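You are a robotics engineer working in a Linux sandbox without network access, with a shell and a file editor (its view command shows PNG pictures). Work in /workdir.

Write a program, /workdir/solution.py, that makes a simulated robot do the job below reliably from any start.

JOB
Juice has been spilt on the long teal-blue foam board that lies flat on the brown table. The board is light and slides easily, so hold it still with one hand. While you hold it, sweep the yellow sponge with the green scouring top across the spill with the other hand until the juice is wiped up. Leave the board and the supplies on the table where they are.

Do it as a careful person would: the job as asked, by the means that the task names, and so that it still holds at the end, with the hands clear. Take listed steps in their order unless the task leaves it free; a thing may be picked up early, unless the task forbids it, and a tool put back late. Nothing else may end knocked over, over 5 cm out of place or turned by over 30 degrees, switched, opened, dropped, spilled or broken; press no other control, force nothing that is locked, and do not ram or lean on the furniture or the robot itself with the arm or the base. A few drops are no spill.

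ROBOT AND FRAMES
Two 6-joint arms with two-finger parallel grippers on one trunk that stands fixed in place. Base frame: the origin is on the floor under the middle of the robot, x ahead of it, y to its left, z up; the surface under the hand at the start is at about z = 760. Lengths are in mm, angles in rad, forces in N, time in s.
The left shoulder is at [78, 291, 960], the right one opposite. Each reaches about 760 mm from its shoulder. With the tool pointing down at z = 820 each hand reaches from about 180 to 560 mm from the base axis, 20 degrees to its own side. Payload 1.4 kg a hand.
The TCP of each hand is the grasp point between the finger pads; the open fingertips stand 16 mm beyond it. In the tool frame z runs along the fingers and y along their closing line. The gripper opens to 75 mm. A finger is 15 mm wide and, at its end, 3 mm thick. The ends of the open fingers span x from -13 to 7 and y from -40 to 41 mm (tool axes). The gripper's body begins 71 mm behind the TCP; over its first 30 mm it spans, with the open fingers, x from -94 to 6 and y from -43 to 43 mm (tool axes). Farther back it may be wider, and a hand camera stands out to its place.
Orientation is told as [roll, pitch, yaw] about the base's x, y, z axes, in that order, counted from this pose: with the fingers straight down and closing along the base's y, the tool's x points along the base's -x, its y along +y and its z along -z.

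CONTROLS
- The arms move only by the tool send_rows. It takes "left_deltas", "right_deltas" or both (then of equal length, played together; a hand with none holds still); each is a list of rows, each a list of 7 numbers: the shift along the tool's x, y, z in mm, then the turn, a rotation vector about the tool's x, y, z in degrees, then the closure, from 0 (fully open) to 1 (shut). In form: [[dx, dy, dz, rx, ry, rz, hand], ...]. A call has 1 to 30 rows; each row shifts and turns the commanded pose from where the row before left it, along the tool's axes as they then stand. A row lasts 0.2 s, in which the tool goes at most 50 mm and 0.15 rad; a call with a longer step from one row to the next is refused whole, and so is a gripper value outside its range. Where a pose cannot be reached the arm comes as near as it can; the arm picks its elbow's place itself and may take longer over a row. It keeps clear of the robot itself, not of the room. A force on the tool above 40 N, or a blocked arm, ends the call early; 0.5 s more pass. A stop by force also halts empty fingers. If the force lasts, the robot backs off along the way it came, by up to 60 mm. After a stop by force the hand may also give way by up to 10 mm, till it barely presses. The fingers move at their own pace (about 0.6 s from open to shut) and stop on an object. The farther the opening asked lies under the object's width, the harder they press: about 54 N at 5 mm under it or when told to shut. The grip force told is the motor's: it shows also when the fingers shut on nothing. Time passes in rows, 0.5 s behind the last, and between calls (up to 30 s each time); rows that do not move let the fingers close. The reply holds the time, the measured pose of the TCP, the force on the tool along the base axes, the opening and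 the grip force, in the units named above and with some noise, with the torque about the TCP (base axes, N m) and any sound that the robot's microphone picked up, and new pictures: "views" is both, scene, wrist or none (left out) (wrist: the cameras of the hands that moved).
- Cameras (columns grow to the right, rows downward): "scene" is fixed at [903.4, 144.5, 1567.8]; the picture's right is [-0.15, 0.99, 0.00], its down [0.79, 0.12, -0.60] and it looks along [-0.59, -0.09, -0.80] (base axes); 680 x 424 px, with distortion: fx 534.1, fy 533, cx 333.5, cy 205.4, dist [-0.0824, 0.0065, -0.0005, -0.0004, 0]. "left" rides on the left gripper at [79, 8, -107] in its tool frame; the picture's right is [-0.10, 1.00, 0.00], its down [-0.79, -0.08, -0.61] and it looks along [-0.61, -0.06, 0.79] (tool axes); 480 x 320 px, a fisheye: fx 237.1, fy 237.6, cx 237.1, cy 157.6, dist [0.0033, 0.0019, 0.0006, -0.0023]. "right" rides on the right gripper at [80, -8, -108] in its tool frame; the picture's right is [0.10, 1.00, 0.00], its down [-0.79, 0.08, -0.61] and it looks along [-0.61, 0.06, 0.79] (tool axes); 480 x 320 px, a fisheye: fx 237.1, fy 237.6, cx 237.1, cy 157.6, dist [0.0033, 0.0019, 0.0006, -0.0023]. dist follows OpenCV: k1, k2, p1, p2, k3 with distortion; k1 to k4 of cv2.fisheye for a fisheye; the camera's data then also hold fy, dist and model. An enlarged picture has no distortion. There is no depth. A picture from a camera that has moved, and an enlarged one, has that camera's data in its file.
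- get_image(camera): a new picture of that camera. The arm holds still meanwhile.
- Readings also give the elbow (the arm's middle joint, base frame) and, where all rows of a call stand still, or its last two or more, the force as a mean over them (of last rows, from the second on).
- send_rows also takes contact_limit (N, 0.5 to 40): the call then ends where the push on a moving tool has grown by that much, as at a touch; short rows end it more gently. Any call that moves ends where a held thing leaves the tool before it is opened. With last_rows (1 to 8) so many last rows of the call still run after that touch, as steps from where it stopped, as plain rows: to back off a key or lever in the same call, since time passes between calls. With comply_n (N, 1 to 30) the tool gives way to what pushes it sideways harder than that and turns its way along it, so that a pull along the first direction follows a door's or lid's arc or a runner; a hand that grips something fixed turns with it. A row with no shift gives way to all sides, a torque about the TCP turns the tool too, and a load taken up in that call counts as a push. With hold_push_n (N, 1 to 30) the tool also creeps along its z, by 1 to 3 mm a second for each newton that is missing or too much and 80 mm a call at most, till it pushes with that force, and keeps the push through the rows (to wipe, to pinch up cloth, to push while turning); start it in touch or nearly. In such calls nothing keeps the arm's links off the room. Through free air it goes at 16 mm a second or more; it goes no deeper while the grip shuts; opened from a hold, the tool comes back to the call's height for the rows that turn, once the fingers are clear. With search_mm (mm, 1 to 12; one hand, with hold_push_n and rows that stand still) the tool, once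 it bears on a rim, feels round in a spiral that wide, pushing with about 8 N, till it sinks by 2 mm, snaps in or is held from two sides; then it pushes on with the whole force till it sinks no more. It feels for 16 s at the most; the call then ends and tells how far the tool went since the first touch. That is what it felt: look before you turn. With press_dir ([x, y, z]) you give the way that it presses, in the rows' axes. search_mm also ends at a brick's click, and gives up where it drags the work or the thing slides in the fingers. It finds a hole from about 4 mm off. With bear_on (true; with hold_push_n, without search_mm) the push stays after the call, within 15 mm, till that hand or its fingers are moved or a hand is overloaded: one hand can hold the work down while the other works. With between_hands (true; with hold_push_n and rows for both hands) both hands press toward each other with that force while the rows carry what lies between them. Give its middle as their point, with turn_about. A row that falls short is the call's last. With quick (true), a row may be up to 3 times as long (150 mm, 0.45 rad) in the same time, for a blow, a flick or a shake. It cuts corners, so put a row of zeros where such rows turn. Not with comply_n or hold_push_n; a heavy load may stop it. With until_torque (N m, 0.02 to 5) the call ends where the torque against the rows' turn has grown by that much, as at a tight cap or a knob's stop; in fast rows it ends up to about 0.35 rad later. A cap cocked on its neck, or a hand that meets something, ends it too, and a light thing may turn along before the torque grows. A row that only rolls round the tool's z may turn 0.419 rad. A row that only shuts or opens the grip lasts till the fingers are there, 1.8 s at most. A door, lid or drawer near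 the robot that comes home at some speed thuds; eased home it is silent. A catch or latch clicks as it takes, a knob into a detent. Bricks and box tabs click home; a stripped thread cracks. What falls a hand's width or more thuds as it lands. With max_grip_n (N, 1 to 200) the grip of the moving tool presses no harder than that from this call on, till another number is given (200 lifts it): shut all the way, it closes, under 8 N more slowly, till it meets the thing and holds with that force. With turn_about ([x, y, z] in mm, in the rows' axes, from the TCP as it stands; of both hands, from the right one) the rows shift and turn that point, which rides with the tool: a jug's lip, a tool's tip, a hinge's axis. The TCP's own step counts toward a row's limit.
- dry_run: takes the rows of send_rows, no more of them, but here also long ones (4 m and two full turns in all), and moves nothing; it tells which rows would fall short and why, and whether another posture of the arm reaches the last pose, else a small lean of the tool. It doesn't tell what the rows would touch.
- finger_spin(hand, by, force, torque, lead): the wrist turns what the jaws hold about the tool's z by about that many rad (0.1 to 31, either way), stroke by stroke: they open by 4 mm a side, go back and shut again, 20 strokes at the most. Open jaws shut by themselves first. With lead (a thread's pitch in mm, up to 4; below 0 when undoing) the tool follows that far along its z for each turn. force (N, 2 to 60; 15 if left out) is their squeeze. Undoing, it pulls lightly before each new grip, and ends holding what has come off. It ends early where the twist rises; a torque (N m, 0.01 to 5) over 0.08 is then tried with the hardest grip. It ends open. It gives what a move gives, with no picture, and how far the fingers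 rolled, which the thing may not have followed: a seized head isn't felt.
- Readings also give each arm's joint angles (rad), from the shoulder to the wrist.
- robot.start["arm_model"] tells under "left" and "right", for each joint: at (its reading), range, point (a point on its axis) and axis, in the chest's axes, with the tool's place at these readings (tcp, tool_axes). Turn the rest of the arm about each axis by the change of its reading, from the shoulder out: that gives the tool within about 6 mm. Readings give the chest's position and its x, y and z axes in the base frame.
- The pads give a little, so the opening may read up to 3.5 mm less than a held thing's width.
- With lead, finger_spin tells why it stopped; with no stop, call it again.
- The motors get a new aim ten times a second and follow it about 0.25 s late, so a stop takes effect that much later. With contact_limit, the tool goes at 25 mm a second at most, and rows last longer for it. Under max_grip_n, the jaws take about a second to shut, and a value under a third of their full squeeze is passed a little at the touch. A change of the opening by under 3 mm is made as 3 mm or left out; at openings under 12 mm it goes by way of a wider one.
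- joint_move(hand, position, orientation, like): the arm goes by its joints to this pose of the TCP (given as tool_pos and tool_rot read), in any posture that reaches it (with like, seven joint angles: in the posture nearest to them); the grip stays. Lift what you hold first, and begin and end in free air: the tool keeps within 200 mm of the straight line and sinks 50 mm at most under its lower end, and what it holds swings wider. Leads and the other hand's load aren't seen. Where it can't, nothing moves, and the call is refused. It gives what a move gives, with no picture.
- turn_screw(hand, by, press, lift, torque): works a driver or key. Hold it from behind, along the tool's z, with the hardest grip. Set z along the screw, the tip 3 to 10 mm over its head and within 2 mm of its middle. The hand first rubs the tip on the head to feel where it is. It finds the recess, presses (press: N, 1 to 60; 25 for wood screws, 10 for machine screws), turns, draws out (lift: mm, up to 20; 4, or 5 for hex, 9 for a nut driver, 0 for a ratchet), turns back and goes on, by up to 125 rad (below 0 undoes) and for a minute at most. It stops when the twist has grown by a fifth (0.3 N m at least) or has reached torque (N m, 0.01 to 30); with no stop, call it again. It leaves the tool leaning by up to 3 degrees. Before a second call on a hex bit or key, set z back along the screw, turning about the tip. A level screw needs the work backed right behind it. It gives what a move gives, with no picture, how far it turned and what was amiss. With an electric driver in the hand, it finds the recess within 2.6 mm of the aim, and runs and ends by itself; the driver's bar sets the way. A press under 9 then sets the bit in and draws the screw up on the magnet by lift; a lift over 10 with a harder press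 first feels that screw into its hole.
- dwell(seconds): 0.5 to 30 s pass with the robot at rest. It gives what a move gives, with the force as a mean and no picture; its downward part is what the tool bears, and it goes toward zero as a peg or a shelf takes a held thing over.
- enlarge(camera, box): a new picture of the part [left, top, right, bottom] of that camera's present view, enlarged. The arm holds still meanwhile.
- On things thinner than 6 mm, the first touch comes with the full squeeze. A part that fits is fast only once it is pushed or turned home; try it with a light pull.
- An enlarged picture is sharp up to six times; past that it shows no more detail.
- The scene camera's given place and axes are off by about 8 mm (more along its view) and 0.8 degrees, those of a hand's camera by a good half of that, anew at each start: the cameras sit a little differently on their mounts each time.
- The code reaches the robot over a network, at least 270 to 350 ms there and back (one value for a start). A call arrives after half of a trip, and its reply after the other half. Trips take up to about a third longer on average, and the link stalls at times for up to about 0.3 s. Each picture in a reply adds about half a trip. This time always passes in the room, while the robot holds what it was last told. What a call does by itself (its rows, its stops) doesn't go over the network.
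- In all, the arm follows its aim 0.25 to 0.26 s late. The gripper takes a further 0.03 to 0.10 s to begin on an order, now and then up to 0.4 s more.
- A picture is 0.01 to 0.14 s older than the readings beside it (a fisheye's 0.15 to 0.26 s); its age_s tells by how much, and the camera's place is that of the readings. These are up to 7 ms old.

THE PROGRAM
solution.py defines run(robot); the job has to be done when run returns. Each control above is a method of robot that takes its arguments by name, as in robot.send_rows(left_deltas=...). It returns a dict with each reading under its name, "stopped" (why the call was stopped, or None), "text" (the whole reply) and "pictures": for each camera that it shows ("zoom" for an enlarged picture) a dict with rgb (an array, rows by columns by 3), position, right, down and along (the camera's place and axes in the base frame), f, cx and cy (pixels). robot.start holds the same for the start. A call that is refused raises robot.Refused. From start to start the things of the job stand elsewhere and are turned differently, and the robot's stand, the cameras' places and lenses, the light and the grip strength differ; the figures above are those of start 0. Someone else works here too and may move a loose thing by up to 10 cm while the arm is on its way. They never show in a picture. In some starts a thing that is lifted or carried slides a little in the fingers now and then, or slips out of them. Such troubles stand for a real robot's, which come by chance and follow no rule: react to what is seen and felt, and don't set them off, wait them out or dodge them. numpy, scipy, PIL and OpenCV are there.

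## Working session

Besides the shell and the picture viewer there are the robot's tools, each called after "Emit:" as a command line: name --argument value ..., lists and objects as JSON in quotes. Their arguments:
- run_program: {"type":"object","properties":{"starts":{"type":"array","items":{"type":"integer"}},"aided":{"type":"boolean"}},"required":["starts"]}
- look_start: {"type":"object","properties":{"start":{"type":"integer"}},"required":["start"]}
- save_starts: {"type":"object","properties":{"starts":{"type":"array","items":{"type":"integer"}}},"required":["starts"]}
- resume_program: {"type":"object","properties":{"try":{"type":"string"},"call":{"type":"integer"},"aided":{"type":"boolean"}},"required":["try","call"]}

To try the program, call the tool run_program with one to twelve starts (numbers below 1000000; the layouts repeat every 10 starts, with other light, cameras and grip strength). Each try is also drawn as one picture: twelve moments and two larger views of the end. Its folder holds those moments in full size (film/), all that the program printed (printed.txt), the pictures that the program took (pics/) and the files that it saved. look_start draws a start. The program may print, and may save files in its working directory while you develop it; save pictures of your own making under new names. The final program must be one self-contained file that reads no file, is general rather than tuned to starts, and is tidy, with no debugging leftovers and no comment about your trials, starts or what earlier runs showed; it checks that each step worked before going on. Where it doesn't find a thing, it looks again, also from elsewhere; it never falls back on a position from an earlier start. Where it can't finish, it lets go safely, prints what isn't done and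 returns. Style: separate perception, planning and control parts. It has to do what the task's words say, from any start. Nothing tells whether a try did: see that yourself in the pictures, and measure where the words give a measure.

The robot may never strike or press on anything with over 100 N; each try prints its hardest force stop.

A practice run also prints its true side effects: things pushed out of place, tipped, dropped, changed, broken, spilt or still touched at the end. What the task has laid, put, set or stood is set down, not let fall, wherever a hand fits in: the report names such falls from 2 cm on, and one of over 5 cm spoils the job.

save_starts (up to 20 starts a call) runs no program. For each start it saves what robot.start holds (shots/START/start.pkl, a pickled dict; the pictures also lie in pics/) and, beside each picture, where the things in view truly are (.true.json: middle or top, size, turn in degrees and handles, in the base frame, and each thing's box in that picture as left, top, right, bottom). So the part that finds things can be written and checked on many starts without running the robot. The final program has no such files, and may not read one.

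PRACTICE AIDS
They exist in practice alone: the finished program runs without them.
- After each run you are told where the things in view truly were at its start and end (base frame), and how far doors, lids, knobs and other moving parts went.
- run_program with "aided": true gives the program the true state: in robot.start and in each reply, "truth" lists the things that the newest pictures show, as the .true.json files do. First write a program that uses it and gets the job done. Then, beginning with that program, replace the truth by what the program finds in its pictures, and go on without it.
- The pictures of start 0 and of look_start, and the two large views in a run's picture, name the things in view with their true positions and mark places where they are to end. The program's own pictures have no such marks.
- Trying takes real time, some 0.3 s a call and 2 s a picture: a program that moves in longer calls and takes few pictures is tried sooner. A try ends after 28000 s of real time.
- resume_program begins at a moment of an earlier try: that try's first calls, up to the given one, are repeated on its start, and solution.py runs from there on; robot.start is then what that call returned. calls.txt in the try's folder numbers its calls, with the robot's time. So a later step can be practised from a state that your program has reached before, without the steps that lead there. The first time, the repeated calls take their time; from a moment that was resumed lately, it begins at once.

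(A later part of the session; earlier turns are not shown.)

```bash
cd /workdir; sed -n 520,900p my/main.py
```

```text
        heading, wipe_merit = (0.0, 0.0) if strokes is None else best_wipe_heading(kinematics, ground, strokes, tilt)
        merit = min(take_merit, leave_merit) + wipe_merit - 0.15 * abs(tilt - 30)
        if merit > best_merit:
            best, best_merit = Plan(take, heading, leave), merit
    return best


def gateway(ground, pose, towards):
    """The pose moved out into the open, where the hand has room to turn."""
    places = pose[:2] + np.array([r * direction(h) for r in (0, 50, 100, 140) for h in range(0, 360, 15)])
    way = np.linalg.norm(places - pose[:2], axis=1) + np.linalg.norm(places - towards[:2], axis=1)
    return np.r_[places[(np.minimum(ground.room_at(places), 175) - 0.3 * way).argmax()], pose[2:]]


def hold_pose(board, spill, side):
    """Both fingertips on the board's middle line, clear of the strokes, on the holding hand's side."""
    along = board.to_local(spill.centre)[0] + side * (spill.size[0] / 2 + 205)
    place = board.to_world([np.clip(along, 60 - board.size[0] / 2, board.size[0] / 2 - 60), 0.0])
    pose = make_pose(place, 0.0, 0.0, 0.0)
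    return raised(pose, BOARD_Z + tip_drop(pose))


def board_look_pose(kinematics, place):
    """A steep, close view of this place on the board, between the open fingers."""
    heading = heading_of(place - kinematics.points[0, :2])
    return make_pose(place - 115 * direction(heading), BOARD_Z + 140, heading, 0.0)


def table_look_pose(place, side):
    """A view from high over the open middle of the table, with this place clear of the fingers."""
    heading = heading_of(place - [150.0, side * 100.0])
    spot = place - 165 * direction(heading)
    return make_pose([np.clip(spot[0], 270, 480), spot[1]], TABLE_Z + 255, heading, 25.0)


# ------------------------------------------------------------------------------ control

class Arm:
    """Turns poses into rows, allowing for the arm's calibration and its joints' friction."""

    FRICTION = np.array([0.004, 0.013, 0.009, 0.005, 0.004, 0.004])  # rad that each joint trails by

    def __init__(self, name, start):
        self.name = name
        self.side = 1.0 if name == "left" else -1.0
        self.kinematics = Kinematics(start["arm_model"][name], np.array(start["chest position"]))
        self.calibration = Calibration(self.kinematics)
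        self.closure = OPEN
        self.lead = np.zeros(6)
        self.read(start)
        self.anchor()

    def read(self, reply):
        self.joints = np.array(reply[f"{self.name}_joint angles"])[self.kinematics.moving]
        self.gap = reply[f"{self.name}_finger_gap"]
        self.pressing = bool(reply.get(f"{self.name}_still pressing with"))

    def measured(self):
        tcp, axes, _, _ = self.kinematics.forward(self.joints + self.calibration.joint_offsets)
        heading, roll, pitch = Rotation.from_matrix(axes[0] @ FINGERS_DOWN).as_euler("ZXY", degrees=True)
        return np.r_[tcp[0], heading, -pitch, roll]

    def anchor(self):
        """Reckon the next move from where the arm has really come to rest."""
        self.pose, self.aim = self.measured(), self.joints
        tcp, axes, _, _ = self.kinematics.forward(self.joints + self.lead)
        self.command = tcp[0], axes[0]

    def rows_through(self, poses, step=30.0):
        """Rows that take the tool through the poses, at most step mm in each."""
        path = []
        for pose in poses:
            path.extend(interpolate(self.pose, pose, step))
            self.pose = pose
        commands = []
        for aim in self.kinematics.inverse(np.array(path))[0] - self.calibration.joint_offsets:
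            self.lead = np.clip(self.lead + 2 * (aim - self.aim), -self.FRICTION, self.FRICTION)
            self.aim = aim
            commands.append(aim + self.lead)
        rows = []
        for tcp, axes in zip(*self.kinematics.forward(commands)[:2]):
            shift = self.command[1].T @ (tcp - self.command[0])
            turn = Rotation.from_matrix(self.command[1].T @ axes).as_rotvec(degrees=True)
            parts = int(np.ceil(max(1.0, np.linalg.norm(shift) / 48, np.linalg.norm(turn) / 8.4)))
            for _ in range(parts):
                rows.append([*(shift / parts).tolist(), *(turn / parts).tolist(), self.closure])
                shift = turn_matrix(np.radians(turn / parts)).T @ shift
            self.command = tcp, axes
        return rows

    def rows_still(self, count, closure=None):
        if closure is not None:
            self.closure = closure
        return [[0.0] * 6 + [self.closure] for _ in range(count)]


class Body:
    """Both arms and the cameras, behind the robot's calls."""

    MAX_ROWS = 30

    def __init__(self, robot):
        self.robot = robot
        self.arms = {name: Arm(name, robot.start) for name in ("left", "right")}
        self.scene = Calibration()

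    def views_in(self, reply):
        return {name: View(picture, self.arms[name].calibration, self.arms[name].joints)
                if name in self.arms else View(picture, self.scene)
                for name, picture in reply["pictures"].items()}

    def take_in(self, reply):
        for arm in self.arms.values():
            arm.read(reply)
        return self.views_in(reply)

    def picture(self, camera):
        return self.take_in(self.robot.get_image(camera=camera))[camera]

    def play(self, moves, views=None, **options):
        """Play each arm's rows together and return the views taken at the end."""
        length = max(map(len, moves.values())) + (2 if views else 0)
        moves = {arm: rows + arm.rows_still(length - len(rows)) for arm, rows in moves.items()}
        for first in range(0, length, self.MAX_ROWS):
            call = {f"{arm.name}_deltas": rows[first:first + self.MAX_ROWS] for arm, rows in moves.items()}
            if views and first + self.MAX_ROWS >= length:
                call["views"] = views
            try:
                reply = self.robot.send_rows(**call, **options)
                seen, trouble = self.take_in(reply), reply["stopped"]
            except self.robot.Refused as refusal:
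                seen, trouble = {}, f"a move was refused: {refusal}"
            if trouble:
                for arm in moves:
                    arm.anchor()
                raise Mishap(trouble)
        return seen


class Job:
    """The steps of the job, each checked before the next."""

    HOLD_FORCE = 15.0
    GRIP_FORCE = 14.0
    TRIPS = 6

    def __init__(self, robot):
        self.body = Body(robot)
        self.start_views = self.body.views_in(robot.start)
        self.wiper, self.holder = self.body.arms["right"], self.body.arms["left"]
        self.board = self.spill = self.hold = self.ground = None
        self.sponge_place = self.home = None
        self.board_views, self.table_views = [], []

    def do(self):
        self.survey()
        self.hold_board()
        for _ in range(self.TRIPS):
            try:
                plan = self.take_sponge()
                if self.spill is not None:
                    self.wipe(plan)
                self.return_sponge(plan)
                self.inspect()
            except Mishap as mishap:
                print(f"Trying again: {mishap}")
                self.free_wiper()
                continue
            if self.spill is None:
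                return
        raise GiveUp("the sponge is not back in its place" if self.spill is None else "juice is left on the board")

    # Looking

    def survey(self):
        """Find the board and the spill, and bring each hand over its part of the board."""
        views = list(self.start_views.values())
        board = find_board(views)
        for place in ([350.0, 0.0], [400.0, 120.0], [400.0, -120.0]):
            if board is not None:
                break
            moves = {arm: arm.rows_through([make_pose(np.add(place, [-60, arm.side * 150]), TABLE_Z + 290, 0, 0)])
                     for arm in self.body.arms.values()}
            views = list(self.body.play(moves, views="both").values())
            board = find_board(views)
        if board is None:
            raise GiveUp("the board was not found, so nothing is wiped")
        self.board = board
        sightings = [find_sponge(view, board) for view in views]
        sightings = sorted((item for item in sightings if item[0] is not None), key=lambda item: not item[1])
        self.sponge_place = sightings[0][0].centre if sightings else None
        spill = find_spill([view for view in views if view.joints is not None], board)
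        if spill is not None and board.to_local(spill.centre)[0] > 0:
            self.wiper, self.holder = self.holder, self.wiper
        for along in (0.0, 0.3, -0.1):
            guess = spill or Patch(self.board.to_world([self.wiper.side * along * board.size[0], 0]), 0, np.zeros(2))
            spill = self.look_at_board(guess)
            if spill is not None:
                self.spill = spill
                return
        raise GiveUp("no juice was found on the board, so nothing is wiped")

    def look_at_board(self, spot):
        """Look closely at this spot, the holding hand ready over its own; return the spill seen."""
        for arm in self.body.arms.values():
            arm.anchor()
        moves = {self.holder: self.holder.rows_through([raised(hold_pose(self.board, spot, self.holder.side), 90)]),
                 self.wiper: self.wiper.rows_still(2)
                 + self.wiper.rows_through([board_look_pose(self.wiper.kinematics, spot.centre)])}
        views = self.body.play(moves, views="both")
        self.board_views = list(views.values())
        self.table_views = [views[self.wiper.name]]
        self.board = find_board(self.board_views) or self.board
        return find_spill([views[self.wiper.name]], self.board)

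    def look_for_sponge(self):
        """Find the sponge from above, where it was last seen or else across the table, and map what stands round it."""
        side = self.wiper.side
        places = [np.array([x, side * y]) for x, y in ((520.0, 120.0), (480.0, 260.0), (400.0, 0.0), (560.0, -30.0))]
        if self.sponge_place is not None:
            places.insert(0, self.sponge_place)
        for _ in range(7):
            if not places:
                break
            pose = table_look_pose(places.pop(0), side)
            view = self.body.play({self.wiper: self.wiper.rows_through([pose])}, views="wrist")[self.wiper.name]
            self.table_views.append(view)
            if self.home is None:
                self.board = find_board(self.board_views + [view]) or self.board
            sponge, whole = find_sponge(view, self.board)
            if whole:
                self.sponge_place = sponge.centre
                self.ground = Ground(self.table_views, self.board, self.hold)
                return sponge
            if sponge is not None:
                places.insert(0, sponge.centre)
        raise GiveUp("the sponge was not found")

    def inspect(self):
        """Look at the wiped part of the board again."""
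        pose = board_look_pose(self.wiper.kinematics, self.wiped.centre)
        way = [gateway(self.ground, raised(self.wiper.pose, 40), pose), pose]
        view = self.body.play({self.wiper: self.wiper.rows_through(way)}, views="wrist")[self.wiper.name]
        self.spill = find_spill([view], self.board)

    # Holding the board

    def hold_board(self):
        arm = self.holder
        self.hold = hold_pose(self.board, self.spill, arm.side)
        for _ in range(3):
            try:
                arm.anchor()
                self.body.play({arm: arm.rows_through([raised(self.hold, 15)], 20)
                                + arm.rows_through([raised(self.hold, -4)], 6)})
                self.body.play({arm: arm.rows_still(8)}, hold_push_n=self.HOLD_FORCE, bear_on=True)
            except Mishap as mishap:
                print(f"Trying again: {mishap}")
                continue
            if arm.pressing and abs(arm.measured()[2] - self.hold[2]) < 15:
                return
        raise GiveUp("the board could not be held, so it is not wiped")

    # The sponge

    def take_sponge(self):
        """Close in on the sponge, looking again from right over it, and grip it."""
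        arm = self.wiper
        strokes = None if self.spill is None else stroke_places(self.spill, self.board, arm.side)
        sponge = self.look_for_sponge()
        plan = self.plan(sponge, strokes)
        hover = backed_off(plan.take, HOVER)
        arm.anchor()
        rows = arm.rows_through([gateway(self.ground, raised(hover, 50), arm.pose)])
        for _ in range(4):
            view = self.body.play({arm: rows + arm.rows_through([hover], 22)}, views="wrist")[arm.name]
            seen, whole = find_sponge(view, self.board)
            if not whole or not seen.matches(sponge, 35, 20):
                self.sponge_place = sponge.centre if seen is None else seen.centre
                self.table_views = self.table_views[:1]
                raise Mishap("the sponge is no longer where it was seen")
            settled = seen.matches(sponge, 12, 8)
            sponge, plan = seen, self.follow(plan, sponge, seen)
            hover, rows = backed_off(plan.take, HOVER), []
            if settled:
                break
        self.close_on(plan.take)
        if self.home is None:
            self.home, plan.leave = sponge, plan.take
        return plan

    def plan(self, sponge, strokes):
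        plan = plan_trip(self.wiper.kinematics, self.ground, self.board, sponge, self.home or sponge, strokes)
        if plan is None:
            raise GiveUp("the sponge lies where it cannot be gripped for the job")
        return plan

    @staticmethod
    def follow(plan, before, now):
        shift = np.r_[now.centre - before.centre, 0, half_turn(now.heading - before.heading), 0, 0]
        return Plan(plan.take + shift, plan.wipe_heading, plan.leave)

    def close_on(self, pose):
        """Feel for the surface with the fingertips astride the sponge, rise a little, and grip."""
        arm = self.wiper
        arm.anchor()
        level = np.r_[pose[:5], 0.0]
        touch = raised(pose, tip_drop(pose) - tip_drop(level) - TIP_CLEARANCE)
        self.body.play({arm: arm.rows_through([backed_off(pose, 45)], 15) + arm.rows_through([pose], 10)
                        + arm.rows_through([raised(touch, -12)], 6)})
        error = arm.measured()[2] - touch[2]
        if error > 13:
            raise Mishap("a finger came down on top of the sponge")
        self.height_error = error
        rows = arm.rows_through([raised(pose, error)], 10) + arm.rows_still(1)
        self.body.play({arm: rows})
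        self.body.play({arm: arm.rows_still(3, SHUT)}, max_grip_n=self.GRIP_FORCE)
        self.grip_height = arm.measured()[2] - error - pose[2]
        self.check_grip()

    def check_grip(self):
        if not 10 < self.wiper.gap < SPONGE_SIZE[1] + 3:
            raise Mishap("the sponge is not in the fingers")

    def wipe(self, plan):
        """Carry the sponge low to the board and sweep it to and fro across the spill."""
        arm = self.wiper
        places = stroke_places(self.spill, self.board, arm.side)
        rest = BOARD_Z + tip_drop(make_pose(places[0], 0, 0, plan.take[4])) + TIP_CLEARANCE + self.height_error
        strokes = [make_pose(place, rest - PRESS_DEPTH, plan.wipe_heading, plan.take[4]) for place in places]
        above = np.r_[strokes[0][:2], rest + CARRY_LIFT - 5, strokes[0][3:]]
        lifted = raised(arm.pose, CARRY_LIFT)
        self.body.play({arm: arm.rows_through([lifted], 12)
                        + arm.rows_through([gateway(self.ground, lifted, above), above], 25)})
        self.check_grip()
        if not self.holder.pressing:
            self.hold_board()
        self.body.play({arm: arm.rows_through(strokes[:1], 10) + arm.rows_through(strokes[1:], 12)})
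        self.check_grip()
        self.wiped, self.spill = self.spill, None

    def return_sponge(self, plan):
        """Set the sponge down where it lay, let go, and see that it is there."""
        arm = self.wiper
        down = raised(plan.leave, self.height_error)
        above = raised(down, CARRY_LIFT)
        lifted = np.r_[arm.pose[:2], above[2], arm.pose[3:]]
        self.body.play({arm: arm.rows_through([lifted], 12)
                        + arm.rows_through([gateway(self.ground, above, lifted), above], 25)
                        + arm.rows_through([raised(down, -5)], 7)})
        self.check_grip()
        rows = arm.rows_still(5, OPEN) + arm.rows_through([backed_off(down, HOVER)], 15)
        sponge, whole = find_sponge(self.body.play({arm: rows}, views="wrist")[arm.name], self.board)
        if not (whole and sponge.matches(self.home, 25, 15)):
            raise Mishap("the sponge does not lie in its place")

    def free_wiper(self):
        """Open the wiping hand and draw it out into the open."""
        arm = self.wiper
        arm.anchor()
        up = backed_off(arm.pose, HOVER)
        way = [up] if self.ground is None else [up, gateway(self.ground, raised(up, 50), self.board.centre)]
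        self.body.play({arm: arm.rows_still(4, OPEN) + arm.rows_through(way, 20)})

    def clear_hands(self):
        moves = {}
        for arm in self.body.arms.values():
            arm.anchor()
            moves[arm] = arm.rows_through([np.r_[arm.pose[:2], max(arm.pose[2], BOARD_Z + 140), arm.pose[3:]]], 25)
        self.body.play(moves)


def run(robot):
    job = Job(robot)
    try:
        job.do()
        print("The juice is wiped up and the sponge is back in its place.")
    except (GiveUp, Mishap) as reason:
        print(f"Not done: {reason}.")
    job.clear_hands()
```

```bash
cd /workdir; cat my/lib0.py; cat my/e3.py; cat my/c8.py; cat my/cam.py | head -60; cat runs/004_start2/calls.txt | cut -c1-200 | head -70
```

```text
import numpy as np, cv2, pickle
from scipy.spatial.transform import Rotation as Rot
np.set_printoptions(precision=2, suppress=True, linewidth=160)
R0 = np.diag([-1., 1., -1.])
def rot(rpy): return Rot.from_euler('xyz', rpy).as_matrix() @ R0
def rpy(R): return Rot.from_matrix(R @ R0).as_euler('xyz')
def ori(yaw, tilt, roll=0.):
    return Rot.from_euler('ZYX', [yaw, -tilt, roll], degrees=True).as_matrix() @ R0
LOG=[]
class Arm:
    def __init__(s, robot, side):
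        s.robot, s.side = robot, side
        s.r = robot.start
        s.p, s.R = s.pose(); s.g = 0.
    def pose(s):
        return np.array(s.r[s.side+'_tool_pos']), rot(s.r[s.side+'_tool_rot'])
    def rows(s, p, R, g, step=30., turn=6.):
        d = np.asarray(p, float) - s.p
        rv = Rot.from_matrix(s.R.T @ R).as_rotvec()
        n = int(max(1, np.ceil(np.linalg.norm(d)/step), np.ceil(np.degrees(np.linalg.norm(rv))/turn)))
        out = []
        Rk = s.R
        for i in range(n):
            out.append([*map(float, Rk.T @ d / n), *map(float, np.degrees(rv)/n), float(g)])
            Rk = Rk @ Rot.from_rotvec(rv/n).as_matrix()
        return out
    def send(s, rows, tag='', **kw):
        s.r = s.robot.send_rows(**{s.side+'_deltas': rows}, **kw)
        LOG.append((tag, s.r))
        return s.r
    def show(s, tag):
        p, R = s.pose(); r = s.r
        print(f"{tag:10s} t={r['clock']:.1f} {s.side[0]} cmd{s.p} err{p-s.p} rerr{np.degrees(Rot.from_matrix(R@s.R.T).as_rotvec())} F{r[s.side+'_ft_force']} gap {r[s.side+'_finger_gap']} gf {r[s.side+'_grip_force']} stop={r['stopped']}")
    def go(s, p, R=None, g=None, tag='', step=30., turn=6., still=1, **kw):
        R = s.R if R is None else R
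        g = s.g if g is None else g
        rows = s.rows(p, R, g, step, turn) + [[0.]*6+[float(g)]]*still
        while len(rows) > 30:
            s.send(rows[:30]); rows = rows[30:]
        s.send(rows, tag, **kw)
        s.p, s.R, s.g = np.asarray(p, float), R, g
        s.show(tag)
        return s.r
def dump():
    pickle.dump(LOG, open('log.pkl', 'wb'))
def project(d,P):
    R=np.column_stack([d['right'],d['down'],d['along']]); q=(np.asarray(P,float)-d['position'])@R
    if d.get('model')=='fisheye':
        r=np.hypot(q[0],q[1]); t=np.arctan2(r,q[2]); return q[:2]/r*t*d['f']+[d['cx'],d['cy']]
    return q[:2]/q[2]*d['f']+[d['cx'],d['cy']]
def zoom(robot,cam,d,P,w,tag):
    u,v=project(d,P); H,W=d['rgb'].shape[:2]
    r=robot.enlarge(camera=cam,box=[int(max(0,u-w)),int(max(0,v-w*.62)),int(min(W,u+w)),int(min(H,v+w*.62))]); LOG.append((tag,r))
def run(robot):
    LOG.append(('start', robot.start))
    T={t['name']:t for t in robot.start['truth']}
    B=T['teal foam board']; S=T['sponge']
    C=np.array(S['corners'])[:,:2]; e=max([C[1]-C[0],C[2]-C[1]],key=np.linalg.norm); yaw=(np.degrees(np.arctan2(e[1],e[0]))+90)%180-90
    c=np.array(S['centre']); b=np.array(B['centre']); sp=b+[54,-97,3]
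    L, Rr = Arm(robot,'left'), Arm(robot,'right')
    sc=robot.start['pictures']['scene']
    h=b+[0,160,3]
    L.go(h+[0,0,50], ori(-70,0), g=1, tag='labove')
    L.go(h+[0,0,0], tag='ltouch', step=4, contact_limit=6, still=0)
    L.send([[0]*6+[1]]*8,'lhold',hold_push_n=12,bear_on=True,views='both'); L.show('lhold')
    lc=L.r['pictures']['left']
    def look(tag):
        zoom(robot,'scene',sc,sp,70,tag); zoom(robot,'left',lc,sp,90,tag)
    look('before')
    tilt=30
    Rg=ori(yaw,tilt)
    Rr.go(c+[0,0,90]-30*Rg[:,2], Rg, tag='pre')
    Rr.go(c+[0,0,0], Rg, tag='down', step=8, views='wrist')
    Rr.go(Rr.p, g=1, tag='grip', still=2, max_grip_n=12, views='wrist')
    Rr.go(Rr.p+[0,0,45], tag='lift', step=10)
    Rw=ori(45,tilt)
    pd=list(map(float,Rw.T@[0,0,-1]))
    for k in range(5):
        a=sp+[-5,-85,0]
        Rr.go(a+[0,0,45], Rw, tag='carry', step=20)
        Rr.go(a+[0,0,14], Rw, tag='low', step=5, views='wrist')
        Rr.send([[0]*6+[1]]*6,'press',hold_push_n=3,press_dir=pd); Rr.show('press')
        for j in range(1 if k==0 else 2):
            d=Rw.T@[0,8*(-1)**j,0]
            for half in range(2):
                Rr.send([[*map(float,d),0,0,0,1]]*10,'wipe',hold_push_n=3,press_dir=pd,views='wrist' if k<2 else 'none'); Rr.p=Rr.p+Rw@d*10; Rr.show('wipe')
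        Rr.go(Rr.p+[0,0,40],tag='up',step=10)
        Rr.p[2]=Rr.pose()[0][2]+5
        Rr.go(sp+[-40,-150,60],tag='away',step=25,views='wrist')
        look(f'after{k}')
    dump()
import pickle,json,time,sys
from main import *
from cam import truth
np.set_printoptions(precision=1,suppress=True,linewidth=170)
class R: pass
for s in range(20):
    r=R(); r.start=pickle.load(open(f'shots/{s}/start.pkl','rb')); T=truth(s)
    t=time.time(); j=Job(r); v=list(j.start_views.values()); b=find_board(v); dt=time.time()-t
    if b is None: print(s,'no board'); continue
    B=T['teal foam board']; S=np.array(T['sponge']['centre'][:2])
    sp=find_spill(v[1:],b)
    o=f"{s:2d} {dt:.1f}s b{b.centre-B['centre'][:2]} {b.heading-B['yaw']:.1f} {b.size} spill{None if sp is None else (b.to_local(sp.centre),sp.size)} dq{np.degrees(j.wiper.calibration.joint_offsets)} "
    for n,w in j.start_views.items():
        p,whole=find_sponge(w,b); o+=f" {n[0]}:"+('-' if p is None else f"{p.centre-S}{'W' if whole else ''}")
    print(o.replace('array','').replace('  ',' '))
import numpy as np, cv2, pickle, json
from scipy.spatial.transform import Rotation as Rot
from scipy.optimize import least_squares
np.set_printoptions(precision=2, suppress=True, linewidth=170)
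class Cam:
    def __init__(s, d):
        s.rgb=d['rgb']; s.p=np.array(d['position'],float)
        s.R=Rot.from_matrix(np.column_stack([d['right'],d['down'],d['along']])).as_matrix()
        s.K=np.array([[d['f'],0,d['cx']],[0,d.get('fy',d['f']),d['cy']],[0,0,1.]])
        s.dist=np.array(d.get('dist',[0]*5),float); s.fish=d.get('model')=='fisheye'
    def local(s,uv):
        uv=np.asarray(uv,float).reshape(-1,2)
        if s.fish:
            xy=(uv-s.K[:2,2])/np.diag(s.K)[:2]; td=np.linalg.norm(xy,axis=1)+1e-12; t=td.copy()
            for _ in range(8): t=td/(1+np.polyval([*s.dist[::-1],0],t*t))
            return np.column_stack([xy*(np.sin(t)/td)[:,None],np.cos(t)])
        xy=cv2.undistortPoints(uv[:,None],s.K,s.dist)[:,0]
        v=np.column_stack([xy,np.ones(len(xy))]); return v/np.linalg.norm(v,axis=1)[:,None]
    def onplane(s,uv,z):
        d=s.local(uv)@s.R.T
        return s.p+d*((z-s.p[2])/d[:,2])[:,None]
    def proj(s,P):
        q=(np.asarray(P,float).reshape(-1,3)-s.p)@s.R
        if s.fish:
            r=np.hypot(q[:,0],q[:,1])+1e-12; t=np.arctan2(r,q[:,2]); td=t*(1+np.polyval([*s.dist[::-1],0],t*t))
            return q[:,:2]*(td/r)[:,None]*np.diag(s.K)[:2]+s.K[:2,2]
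        return cv2.projectPoints(q,np.zeros(3),np.zeros(3),s.K,s.dist)[0][:,0]
def truth(s):
    T={}
    for c in ('scene','left','right'):
        for t in json.load(open(f'shots/{s}/pics/000_{c}.true.json'))['things']: T.setdefault(t['name'],t)
    return T
def board_mask(rgb):
    h=cv2.cvtColor(cv2.GaussianBlur(rgb,(0,0),0.7),cv2.COLOR_RGB2HSV)
    m=((h[...,0]>85)&(h[...,0]<108)&(h[...,1]>120)&(h[...,2]>90)).astype(np.uint8)
    n,l,st,c=cv2.connectedComponentsWithStats(m,connectivity=4)
    return (l==1+np.argmax(st[1:,4])).astype(np.uint8)
def edge_pts(rgb):
    m=board_mask(rgb)
    c=max(cv2.findContours(m,cv2.RETR_EXTERNAL,cv2.CHAIN_APPROX_NONE)[0],key=len)[:,0].astype(float)
    H,W=m.shape
    return c[(c[:,0]>2)&(c[:,0]<W-3)&(c[:,1]>2)&(c[:,1]<H-3)]
def rectdist(P,c,yaw,size):
    a=np.radians(yaw); d=P[:,:2]-c[:2]
    u=np.abs(d@[np.cos(a),np.sin(a)])-size[0]/2; v=np.abs(d@[-np.sin(a),np.cos(a)])-size[1]/2
    return np.maximum(u,v)
def calib(cam,B,trans=30.):
    uv=edge_pts(cam.rgb); loc=cam.local(uv)
    def f(x):
        R=Rot.from_rotvec(np.radians(x[:3])).as_matrix()@cam.R; p=cam.p+x[3:]
        d=loc@R.T; t=(765-p[2])/np.minimum(d[:,2],-0.05); P=p+d*t[:,None]
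        return np.r_[rectdist(P,np.array(B['centre']),B['yaw'],B['size'])/t*cam.K[0,0]+0.5, x[3:]/trans]
    x=np.zeros(6)
    for sc in (10,3,1): x=least_squares(f,x,loss='cauchy',f_scale=sc).x
    r=f(x)[:-3]
    return x,np.mean(abs(r)<1.5),np.median(abs(r))
1 3.3 s send_rows
2 6.9 s send_rows
3 9.3 s send_rows
4 9.9 s enlarge
5 10.4 s enlarge
6 13.4 s send_rows
7 17.4 s send_rows
8 21.4 s send_rows
9 23.6 s send_rows
10 27.6 s send_rows
11 30.0 s send_rows
12 32.2 s send_rows
13 35.0 s send_rows
14 38.0 s send_rows
15 40.0 s send_rows
16 43.0 s send_rows
17 43.4 s enlarge
18 43.9 s enlarge
19 45.9 s send_rows
20 48.3 s send_rows
21 50.5 s send_rows
22 53.3 s send_rows
23 56.3 s send_rows
24 59.2 s send_rows
25 62.7 s send_rows
26 64.7 s send_rows
27 66.3 s send_rows
28 66.8 s enlarge
29 67.3 s enlarge
30 69.2 s send_rows
31 71.7 s send_rows
32 73.8 s send_rows
33 76.7 s send_rows
34 79.5 s send_rows
35 82.3 s send_rows
36 85.6 s send_rows
37 87.5 s send_rows
38 89.1 s send_rows
39 89.5 s enlarge
40 90.0 s enlarge
41 92.0 s send_rows
42 94.4 s send_rows
43 96.6 s send_rows
44 99.4 s send_rows
45 100.6 s send_rows
46 103.4 s send_rows
47 106.8 s send_rows
48 108.6 s send_rows
49 110.4 s send_rows
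50 110.9 s enlarge
51 111.3 s enlarge
52 113.3 s send_rows
53 115.7 s send_rows
54 117.9 s send_rows
55 120.3 s send_rows
56 121.3 s send_rows
57 124.2 s send_rows
58 127.5 s send_rows
59 129.3 s send_rows
60 131.3 s send_rows
61 131.8 s enlarge
62 132.2 s enlarge
```

View /workdir/start0/pics/000_scene.png

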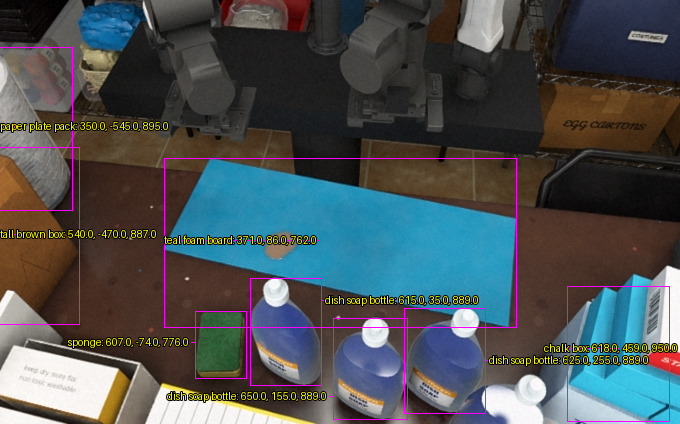

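```bash
cd /workdir; cat runs/004_start2/printed.txt | cut -c1-220 | head -30; python3 - <<'E'
import pickle
L=pickle.load(open('runs/004_start2/log.pkl','rb'))
print(L[3][1]['text'])
print([k for k in L[3][1]])
print(L[0][1]['truth'][:3])
E
```

```text
labove     t=3.3 l cmd[370. 360. 815.] err[ 4.  -1.4  2.7] rerr[ 0.07 -0.52  0.27] F[-0.2, -0.1, 1.8] gap 0.0 gf 42.3 stop=None
ltouch     t=6.9 l cmd[370. 360. 765.] err[ 3.8 -0.1 14.8] rerr[ 0.18 -0.48  0.1 ] F[-0.2, 0.1, 1.5] gap 0.0 gf 42.2 stop=stopped in row 13 (left hand): the force on the tool changed by as much as was asked; the commande
lhold      t=9.3 l cmd[370. 360. 765.] err[ 3.9  0.6 13.8] rerr[ 0.31 -0.5   0.33] F[-4.0, -1.8, 13.6] gap 0.0 gf 42.6 stop=None
pre        t=13.4 r cmd[ 542.74 -129.09  891.98] err[-3.04  2.79  4.82] rerr[0.4  0.08 0.6 ] F[-6.4, -3.2, -1.3] gap 74.9 gf 0.0 stop=None
down       t=17.4 r cmd[ 554. -139.  776.] err[1.6 2.7 9.1] rerr[ 0.39 -0.61  0.17] F[-0.9, 0.6, 1.9] gap 74.9 gf 0.0 stop=None
grip       t=21.4 r cmd[ 554. -139.  776.] err[2.  2.  6.4] rerr[ 0.31 -0.84  0.23] F[-0.1, 1.5, 1.6] gap 39.9 gf 8.0 stop=None
lift       t=23.6 r cmd[ 554. -139.  821.] err[ -3.9  -0.5 -11.4] rerr[-0.58  1.31  0.24] F[-0.4, 0.0, -3.1] gap 37.1 gf 7.7 stop=None
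carry      t=27.6 r cmd[419.  18. 810.] err[-0.5 -2.7 -5.9] rerr[-0.36  0.65 -0.71] F[0.7, -1.0, 0.2] gap 37.1 gf 8.0 stop=None
low        t=30.0 r cmd[419.  18. 779.] err[ 2.9  0.5 10.8] rerr[ 0.69 -0.56 -0.65] F[-1.1, -0.9, 2.8] gap 37.1 gf 8.2 stop=None
press      t=32.2 r cmd[419.  18. 779.] err[5.1 2.1 8.2] rerr[ 1.06 -1.08 -0.71] F[-0.9, -1.0, 4.6] gap 37.1 gf 8.6 stop=None
wipe       t=35.0 r cmd[419.  98. 779.] err[12.7 -7.1  6.5] rerr[-0.06 -2.52 -1.11] F[-6.6, -9.7, 5.5] gap 37.1 gf 8.7 stop=None
wipe       t=38.0 r cmd[419. 178. 779.] err[14.7 -6.   7.3] rerr[ 0.33 -2.62 -1.11] F[-6.3, -11.4, 5.0] gap 37.1 gf 8.0 stop=None
up         t=40.0 r cmd[419. 178. 819.] err[  1.4  -5.7 -21.3] rerr[-0.91 -0.22 -0.08] F[-0.6, -1.3, -0.4] gap 37.1 gf 7.9 stop=None
away       t=43.0 r cmd[384. -47. 825.] err[-1.9  1.1 -2.9] rerr[-0.66  0.52 -0.25] F[3.8, 3.9, -2.1] gap 37.1 gf 7.8 stop=None
carry      t=45.9 r cmd[419.  18. 810.] err[-2.1 -1.6  5. ] rerr[ 0.45 -0.23  0.29] F[-1.9, -2.6, 0.3] gap 37.1 gf 7.3 stop=None
low        t=48.3 r cmd[419.  18. 779.] err[ 1.5  2.1 11.4] rerr[ 0.85 -0.56  0.21] F[0.8, 0.5, 3.2] gap 37.1 gf 8.0 stop=None
press      t=50.5 r cmd[419.  18. 779.] err[3.2 3.7 8.7] rerr[ 1.26 -1.05  0.18] F[2.2, 1.4, 2.6] gap 37.1 gf 8.5 stop=None
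wipe       t=53.3 r cmd[419.  98. 779.] err[11.2 -6.4  6.8] rerr[-0.1  -2.48 -1.11] F[-5.4, -10.0, 5.6] gap 37.1 gf 8.1 stop=None
wipe       t=56.3 r cmd[419. 178. 779.] err[13.2 -4.9  7.3] rerr[ 0.33 -2.62 -1.06] F[-6.0, -10.5, 4.8] gap 37.1 gf 8.5 stop=None
wipe       t=59.2 r cmd[419.  98. 779.] err[16.5 48.7  4.8] rerr[10.13 -5.9   1.33] F[3.4, 9.6, 3.4] gap 37.4 gf 9.1 stop=None
wipe       t=62.7 r cmd[419.  18. 779.] err[29.9 81.2 10.9] rerr[17.51 -9.71  3.52] F[-1.3, 0.8, 0.5] gap 37.1 gf 8.5 stop=stopped in row 10 (right hand): the arm was blocked; the commanded pose is now the measured one
up         t=64.7 r cmd[419.  18. 819.] err[19.  61.2 -5.9] rerr[14.3  -7.78  3.15] F[3.2, 2.4, -2.0] gap 37.1 gf 7.7 stop=None
away       t=66.3 r cmd[384. -47. 825.] err[ 23.6  58.7 -25.2] rerr[13.86 -8.22  2.71] F[3.1, 3.5, -2.3] gap 37.1 gf 8.2 stop=None
carry      t=69.2 r cmd[419.  18. 810.] err[23.1 59.2  5. ] rerr[14.44 -8.76  3.14] F[-5.1, -5.0, 0.6] gap 37.1 gf 7.9 stop=None
low        t=71.7 r cmd[419.  18. 779.] err[27.5 67.1  9.5] rerr[14.34 -8.76  3.18] F[-5.2, -5.3, 5.5] gap 37.1 gf 8.1 stop=None
press      t=73.8 r cmd[419.  18. 779.] err[30.8 70.7  6.6] rerr[14.73 -9.11  3.18] F[-4.3, -4.2, 4.5] gap 37.4 gf 8.7 stop=None
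wipe       t=76.7 r cmd[419.  98. 779.] err[34.3 71.   9.7] rerr[ 14.78 -10.36   2.51] F[-5.0, -6.9, 4.1] gap 37.1 gf 7.8 stop=None
wipe       t=79.5 r cmd[419. 178. 779.] err[33.6 76.1 10.4] rerr[ 15.15 -10.48   2.41] F[-7.0, -11.2, 4.2] gap 37.1 gf 8.4 stop=None
wipe       t=82.3 r cmd[419.  98. 779.] err[ 42.1 136.1   6.5] rerr[ 24.72 -14.27   4.82] F[2.2, 8.8, 5.0] gap 37.4 gf 9.0 stop=None
wipe       t=85.6 r cmd[419.  18. 779.] err[ 65.8 168.9  31.6] rerr[ 32.48 -18.28   3.38] F[0.1, 0.2, 0.2] gap 37.1 gf 8.3 stop=stopped in row 10 (right hand): the arm was blocked (hand on something outside); the command
clock: 9.3
left_tool_pos: [373.9, 360.6, 778.8]
left_tool_rot: [0.01, 0.002, -1.216]
left_ft_force: [-4.0, -1.8, 13.6]
left_mean force: [-2.36, -1.17, 11.09]
left_still pressing with: 12
left_wrist_torque: [-0.14, -0.02, -0.04]
left_finger_gap: 0.0
left_grip_force: 42.6
left_joint angles: [-0.056, 0.492, 0.0, 2.079, 0.562, 1.576, -1.272]
left_elbow: [203.8, 307.8, 1193.0]
right_tool_pos: [311.3, -118.6, 949.1]
right_tool_rot: [0.007, 0.0, 0.002]
right_ft_force: [0.1, -0.7, -0.1]
right_mean force: [-0.01, -0.03, -0.06]
right_wrist_torque: [-0.03, -0.03, 0.01]
right_finger_gap: 74.9
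right_grip_force: 0.1
right_joint angles: [0.548, 0.286, 0.0, 1.62, 1.232, 1.564, 0.546]
right_elbow: [141.2, -251.2, 1212.8]
left joints allow a turn about the tool's z of: [0.698, -3.491]
chest position: [-0.2, -0.1, 959.9]
chest axes: [[1.0, 0.0, 0.0002], [0.0, 1.0, 0.0002], [-0.0002, -0.0002, 1.0]]
['stopped', 'text', 'clock', 'left_tool_pos', 'left_tool_rot', 'left_ft_force', 'left_mean force', 'left_still pressing with', 'left_wrist_torque', 'left_finger_gap', 'left_grip_force', 'left_joint angles', 'left_elbow', 'right_tool_pos', 'right_tool_rot', 'right_ft_force', 'right_mean force', 'right_wrist_torque', 'right_finger_gap', 'right_grip_force', 'right_joint angles', 'right_elbow', "left joints allow a turn about the tool's z of", 'chest position', 'chest axes', 'truth', 'pictures']
[{'name': 'teal foam board', 'centre': [370.0, 200.0, 762.0], 'size': [600.0, 220.0, 5.0], 'yaw': 90.0, 'tilt': 0, 'foot_top_z': [760.0, 765.0]}, {'name': 'sponge', 'centre': [554.0, -139.0, 776.0], 'corners': [[501.0, -132.0, 763.0], [568.0, -191.0, 763.0], [607.0, -146.0, 763.0], [540.0, -87.0, 777.0]], 'top_z': 792.0}, {'name': 'paper plate pack', 'centre': [350.0, -445.0, 895.0], 'size': [180.0, 180.0, 270.0], 'yaw': 90.0, 'tilt': 0, 'foot_top_z': [760.0, 1030.0]}]
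```

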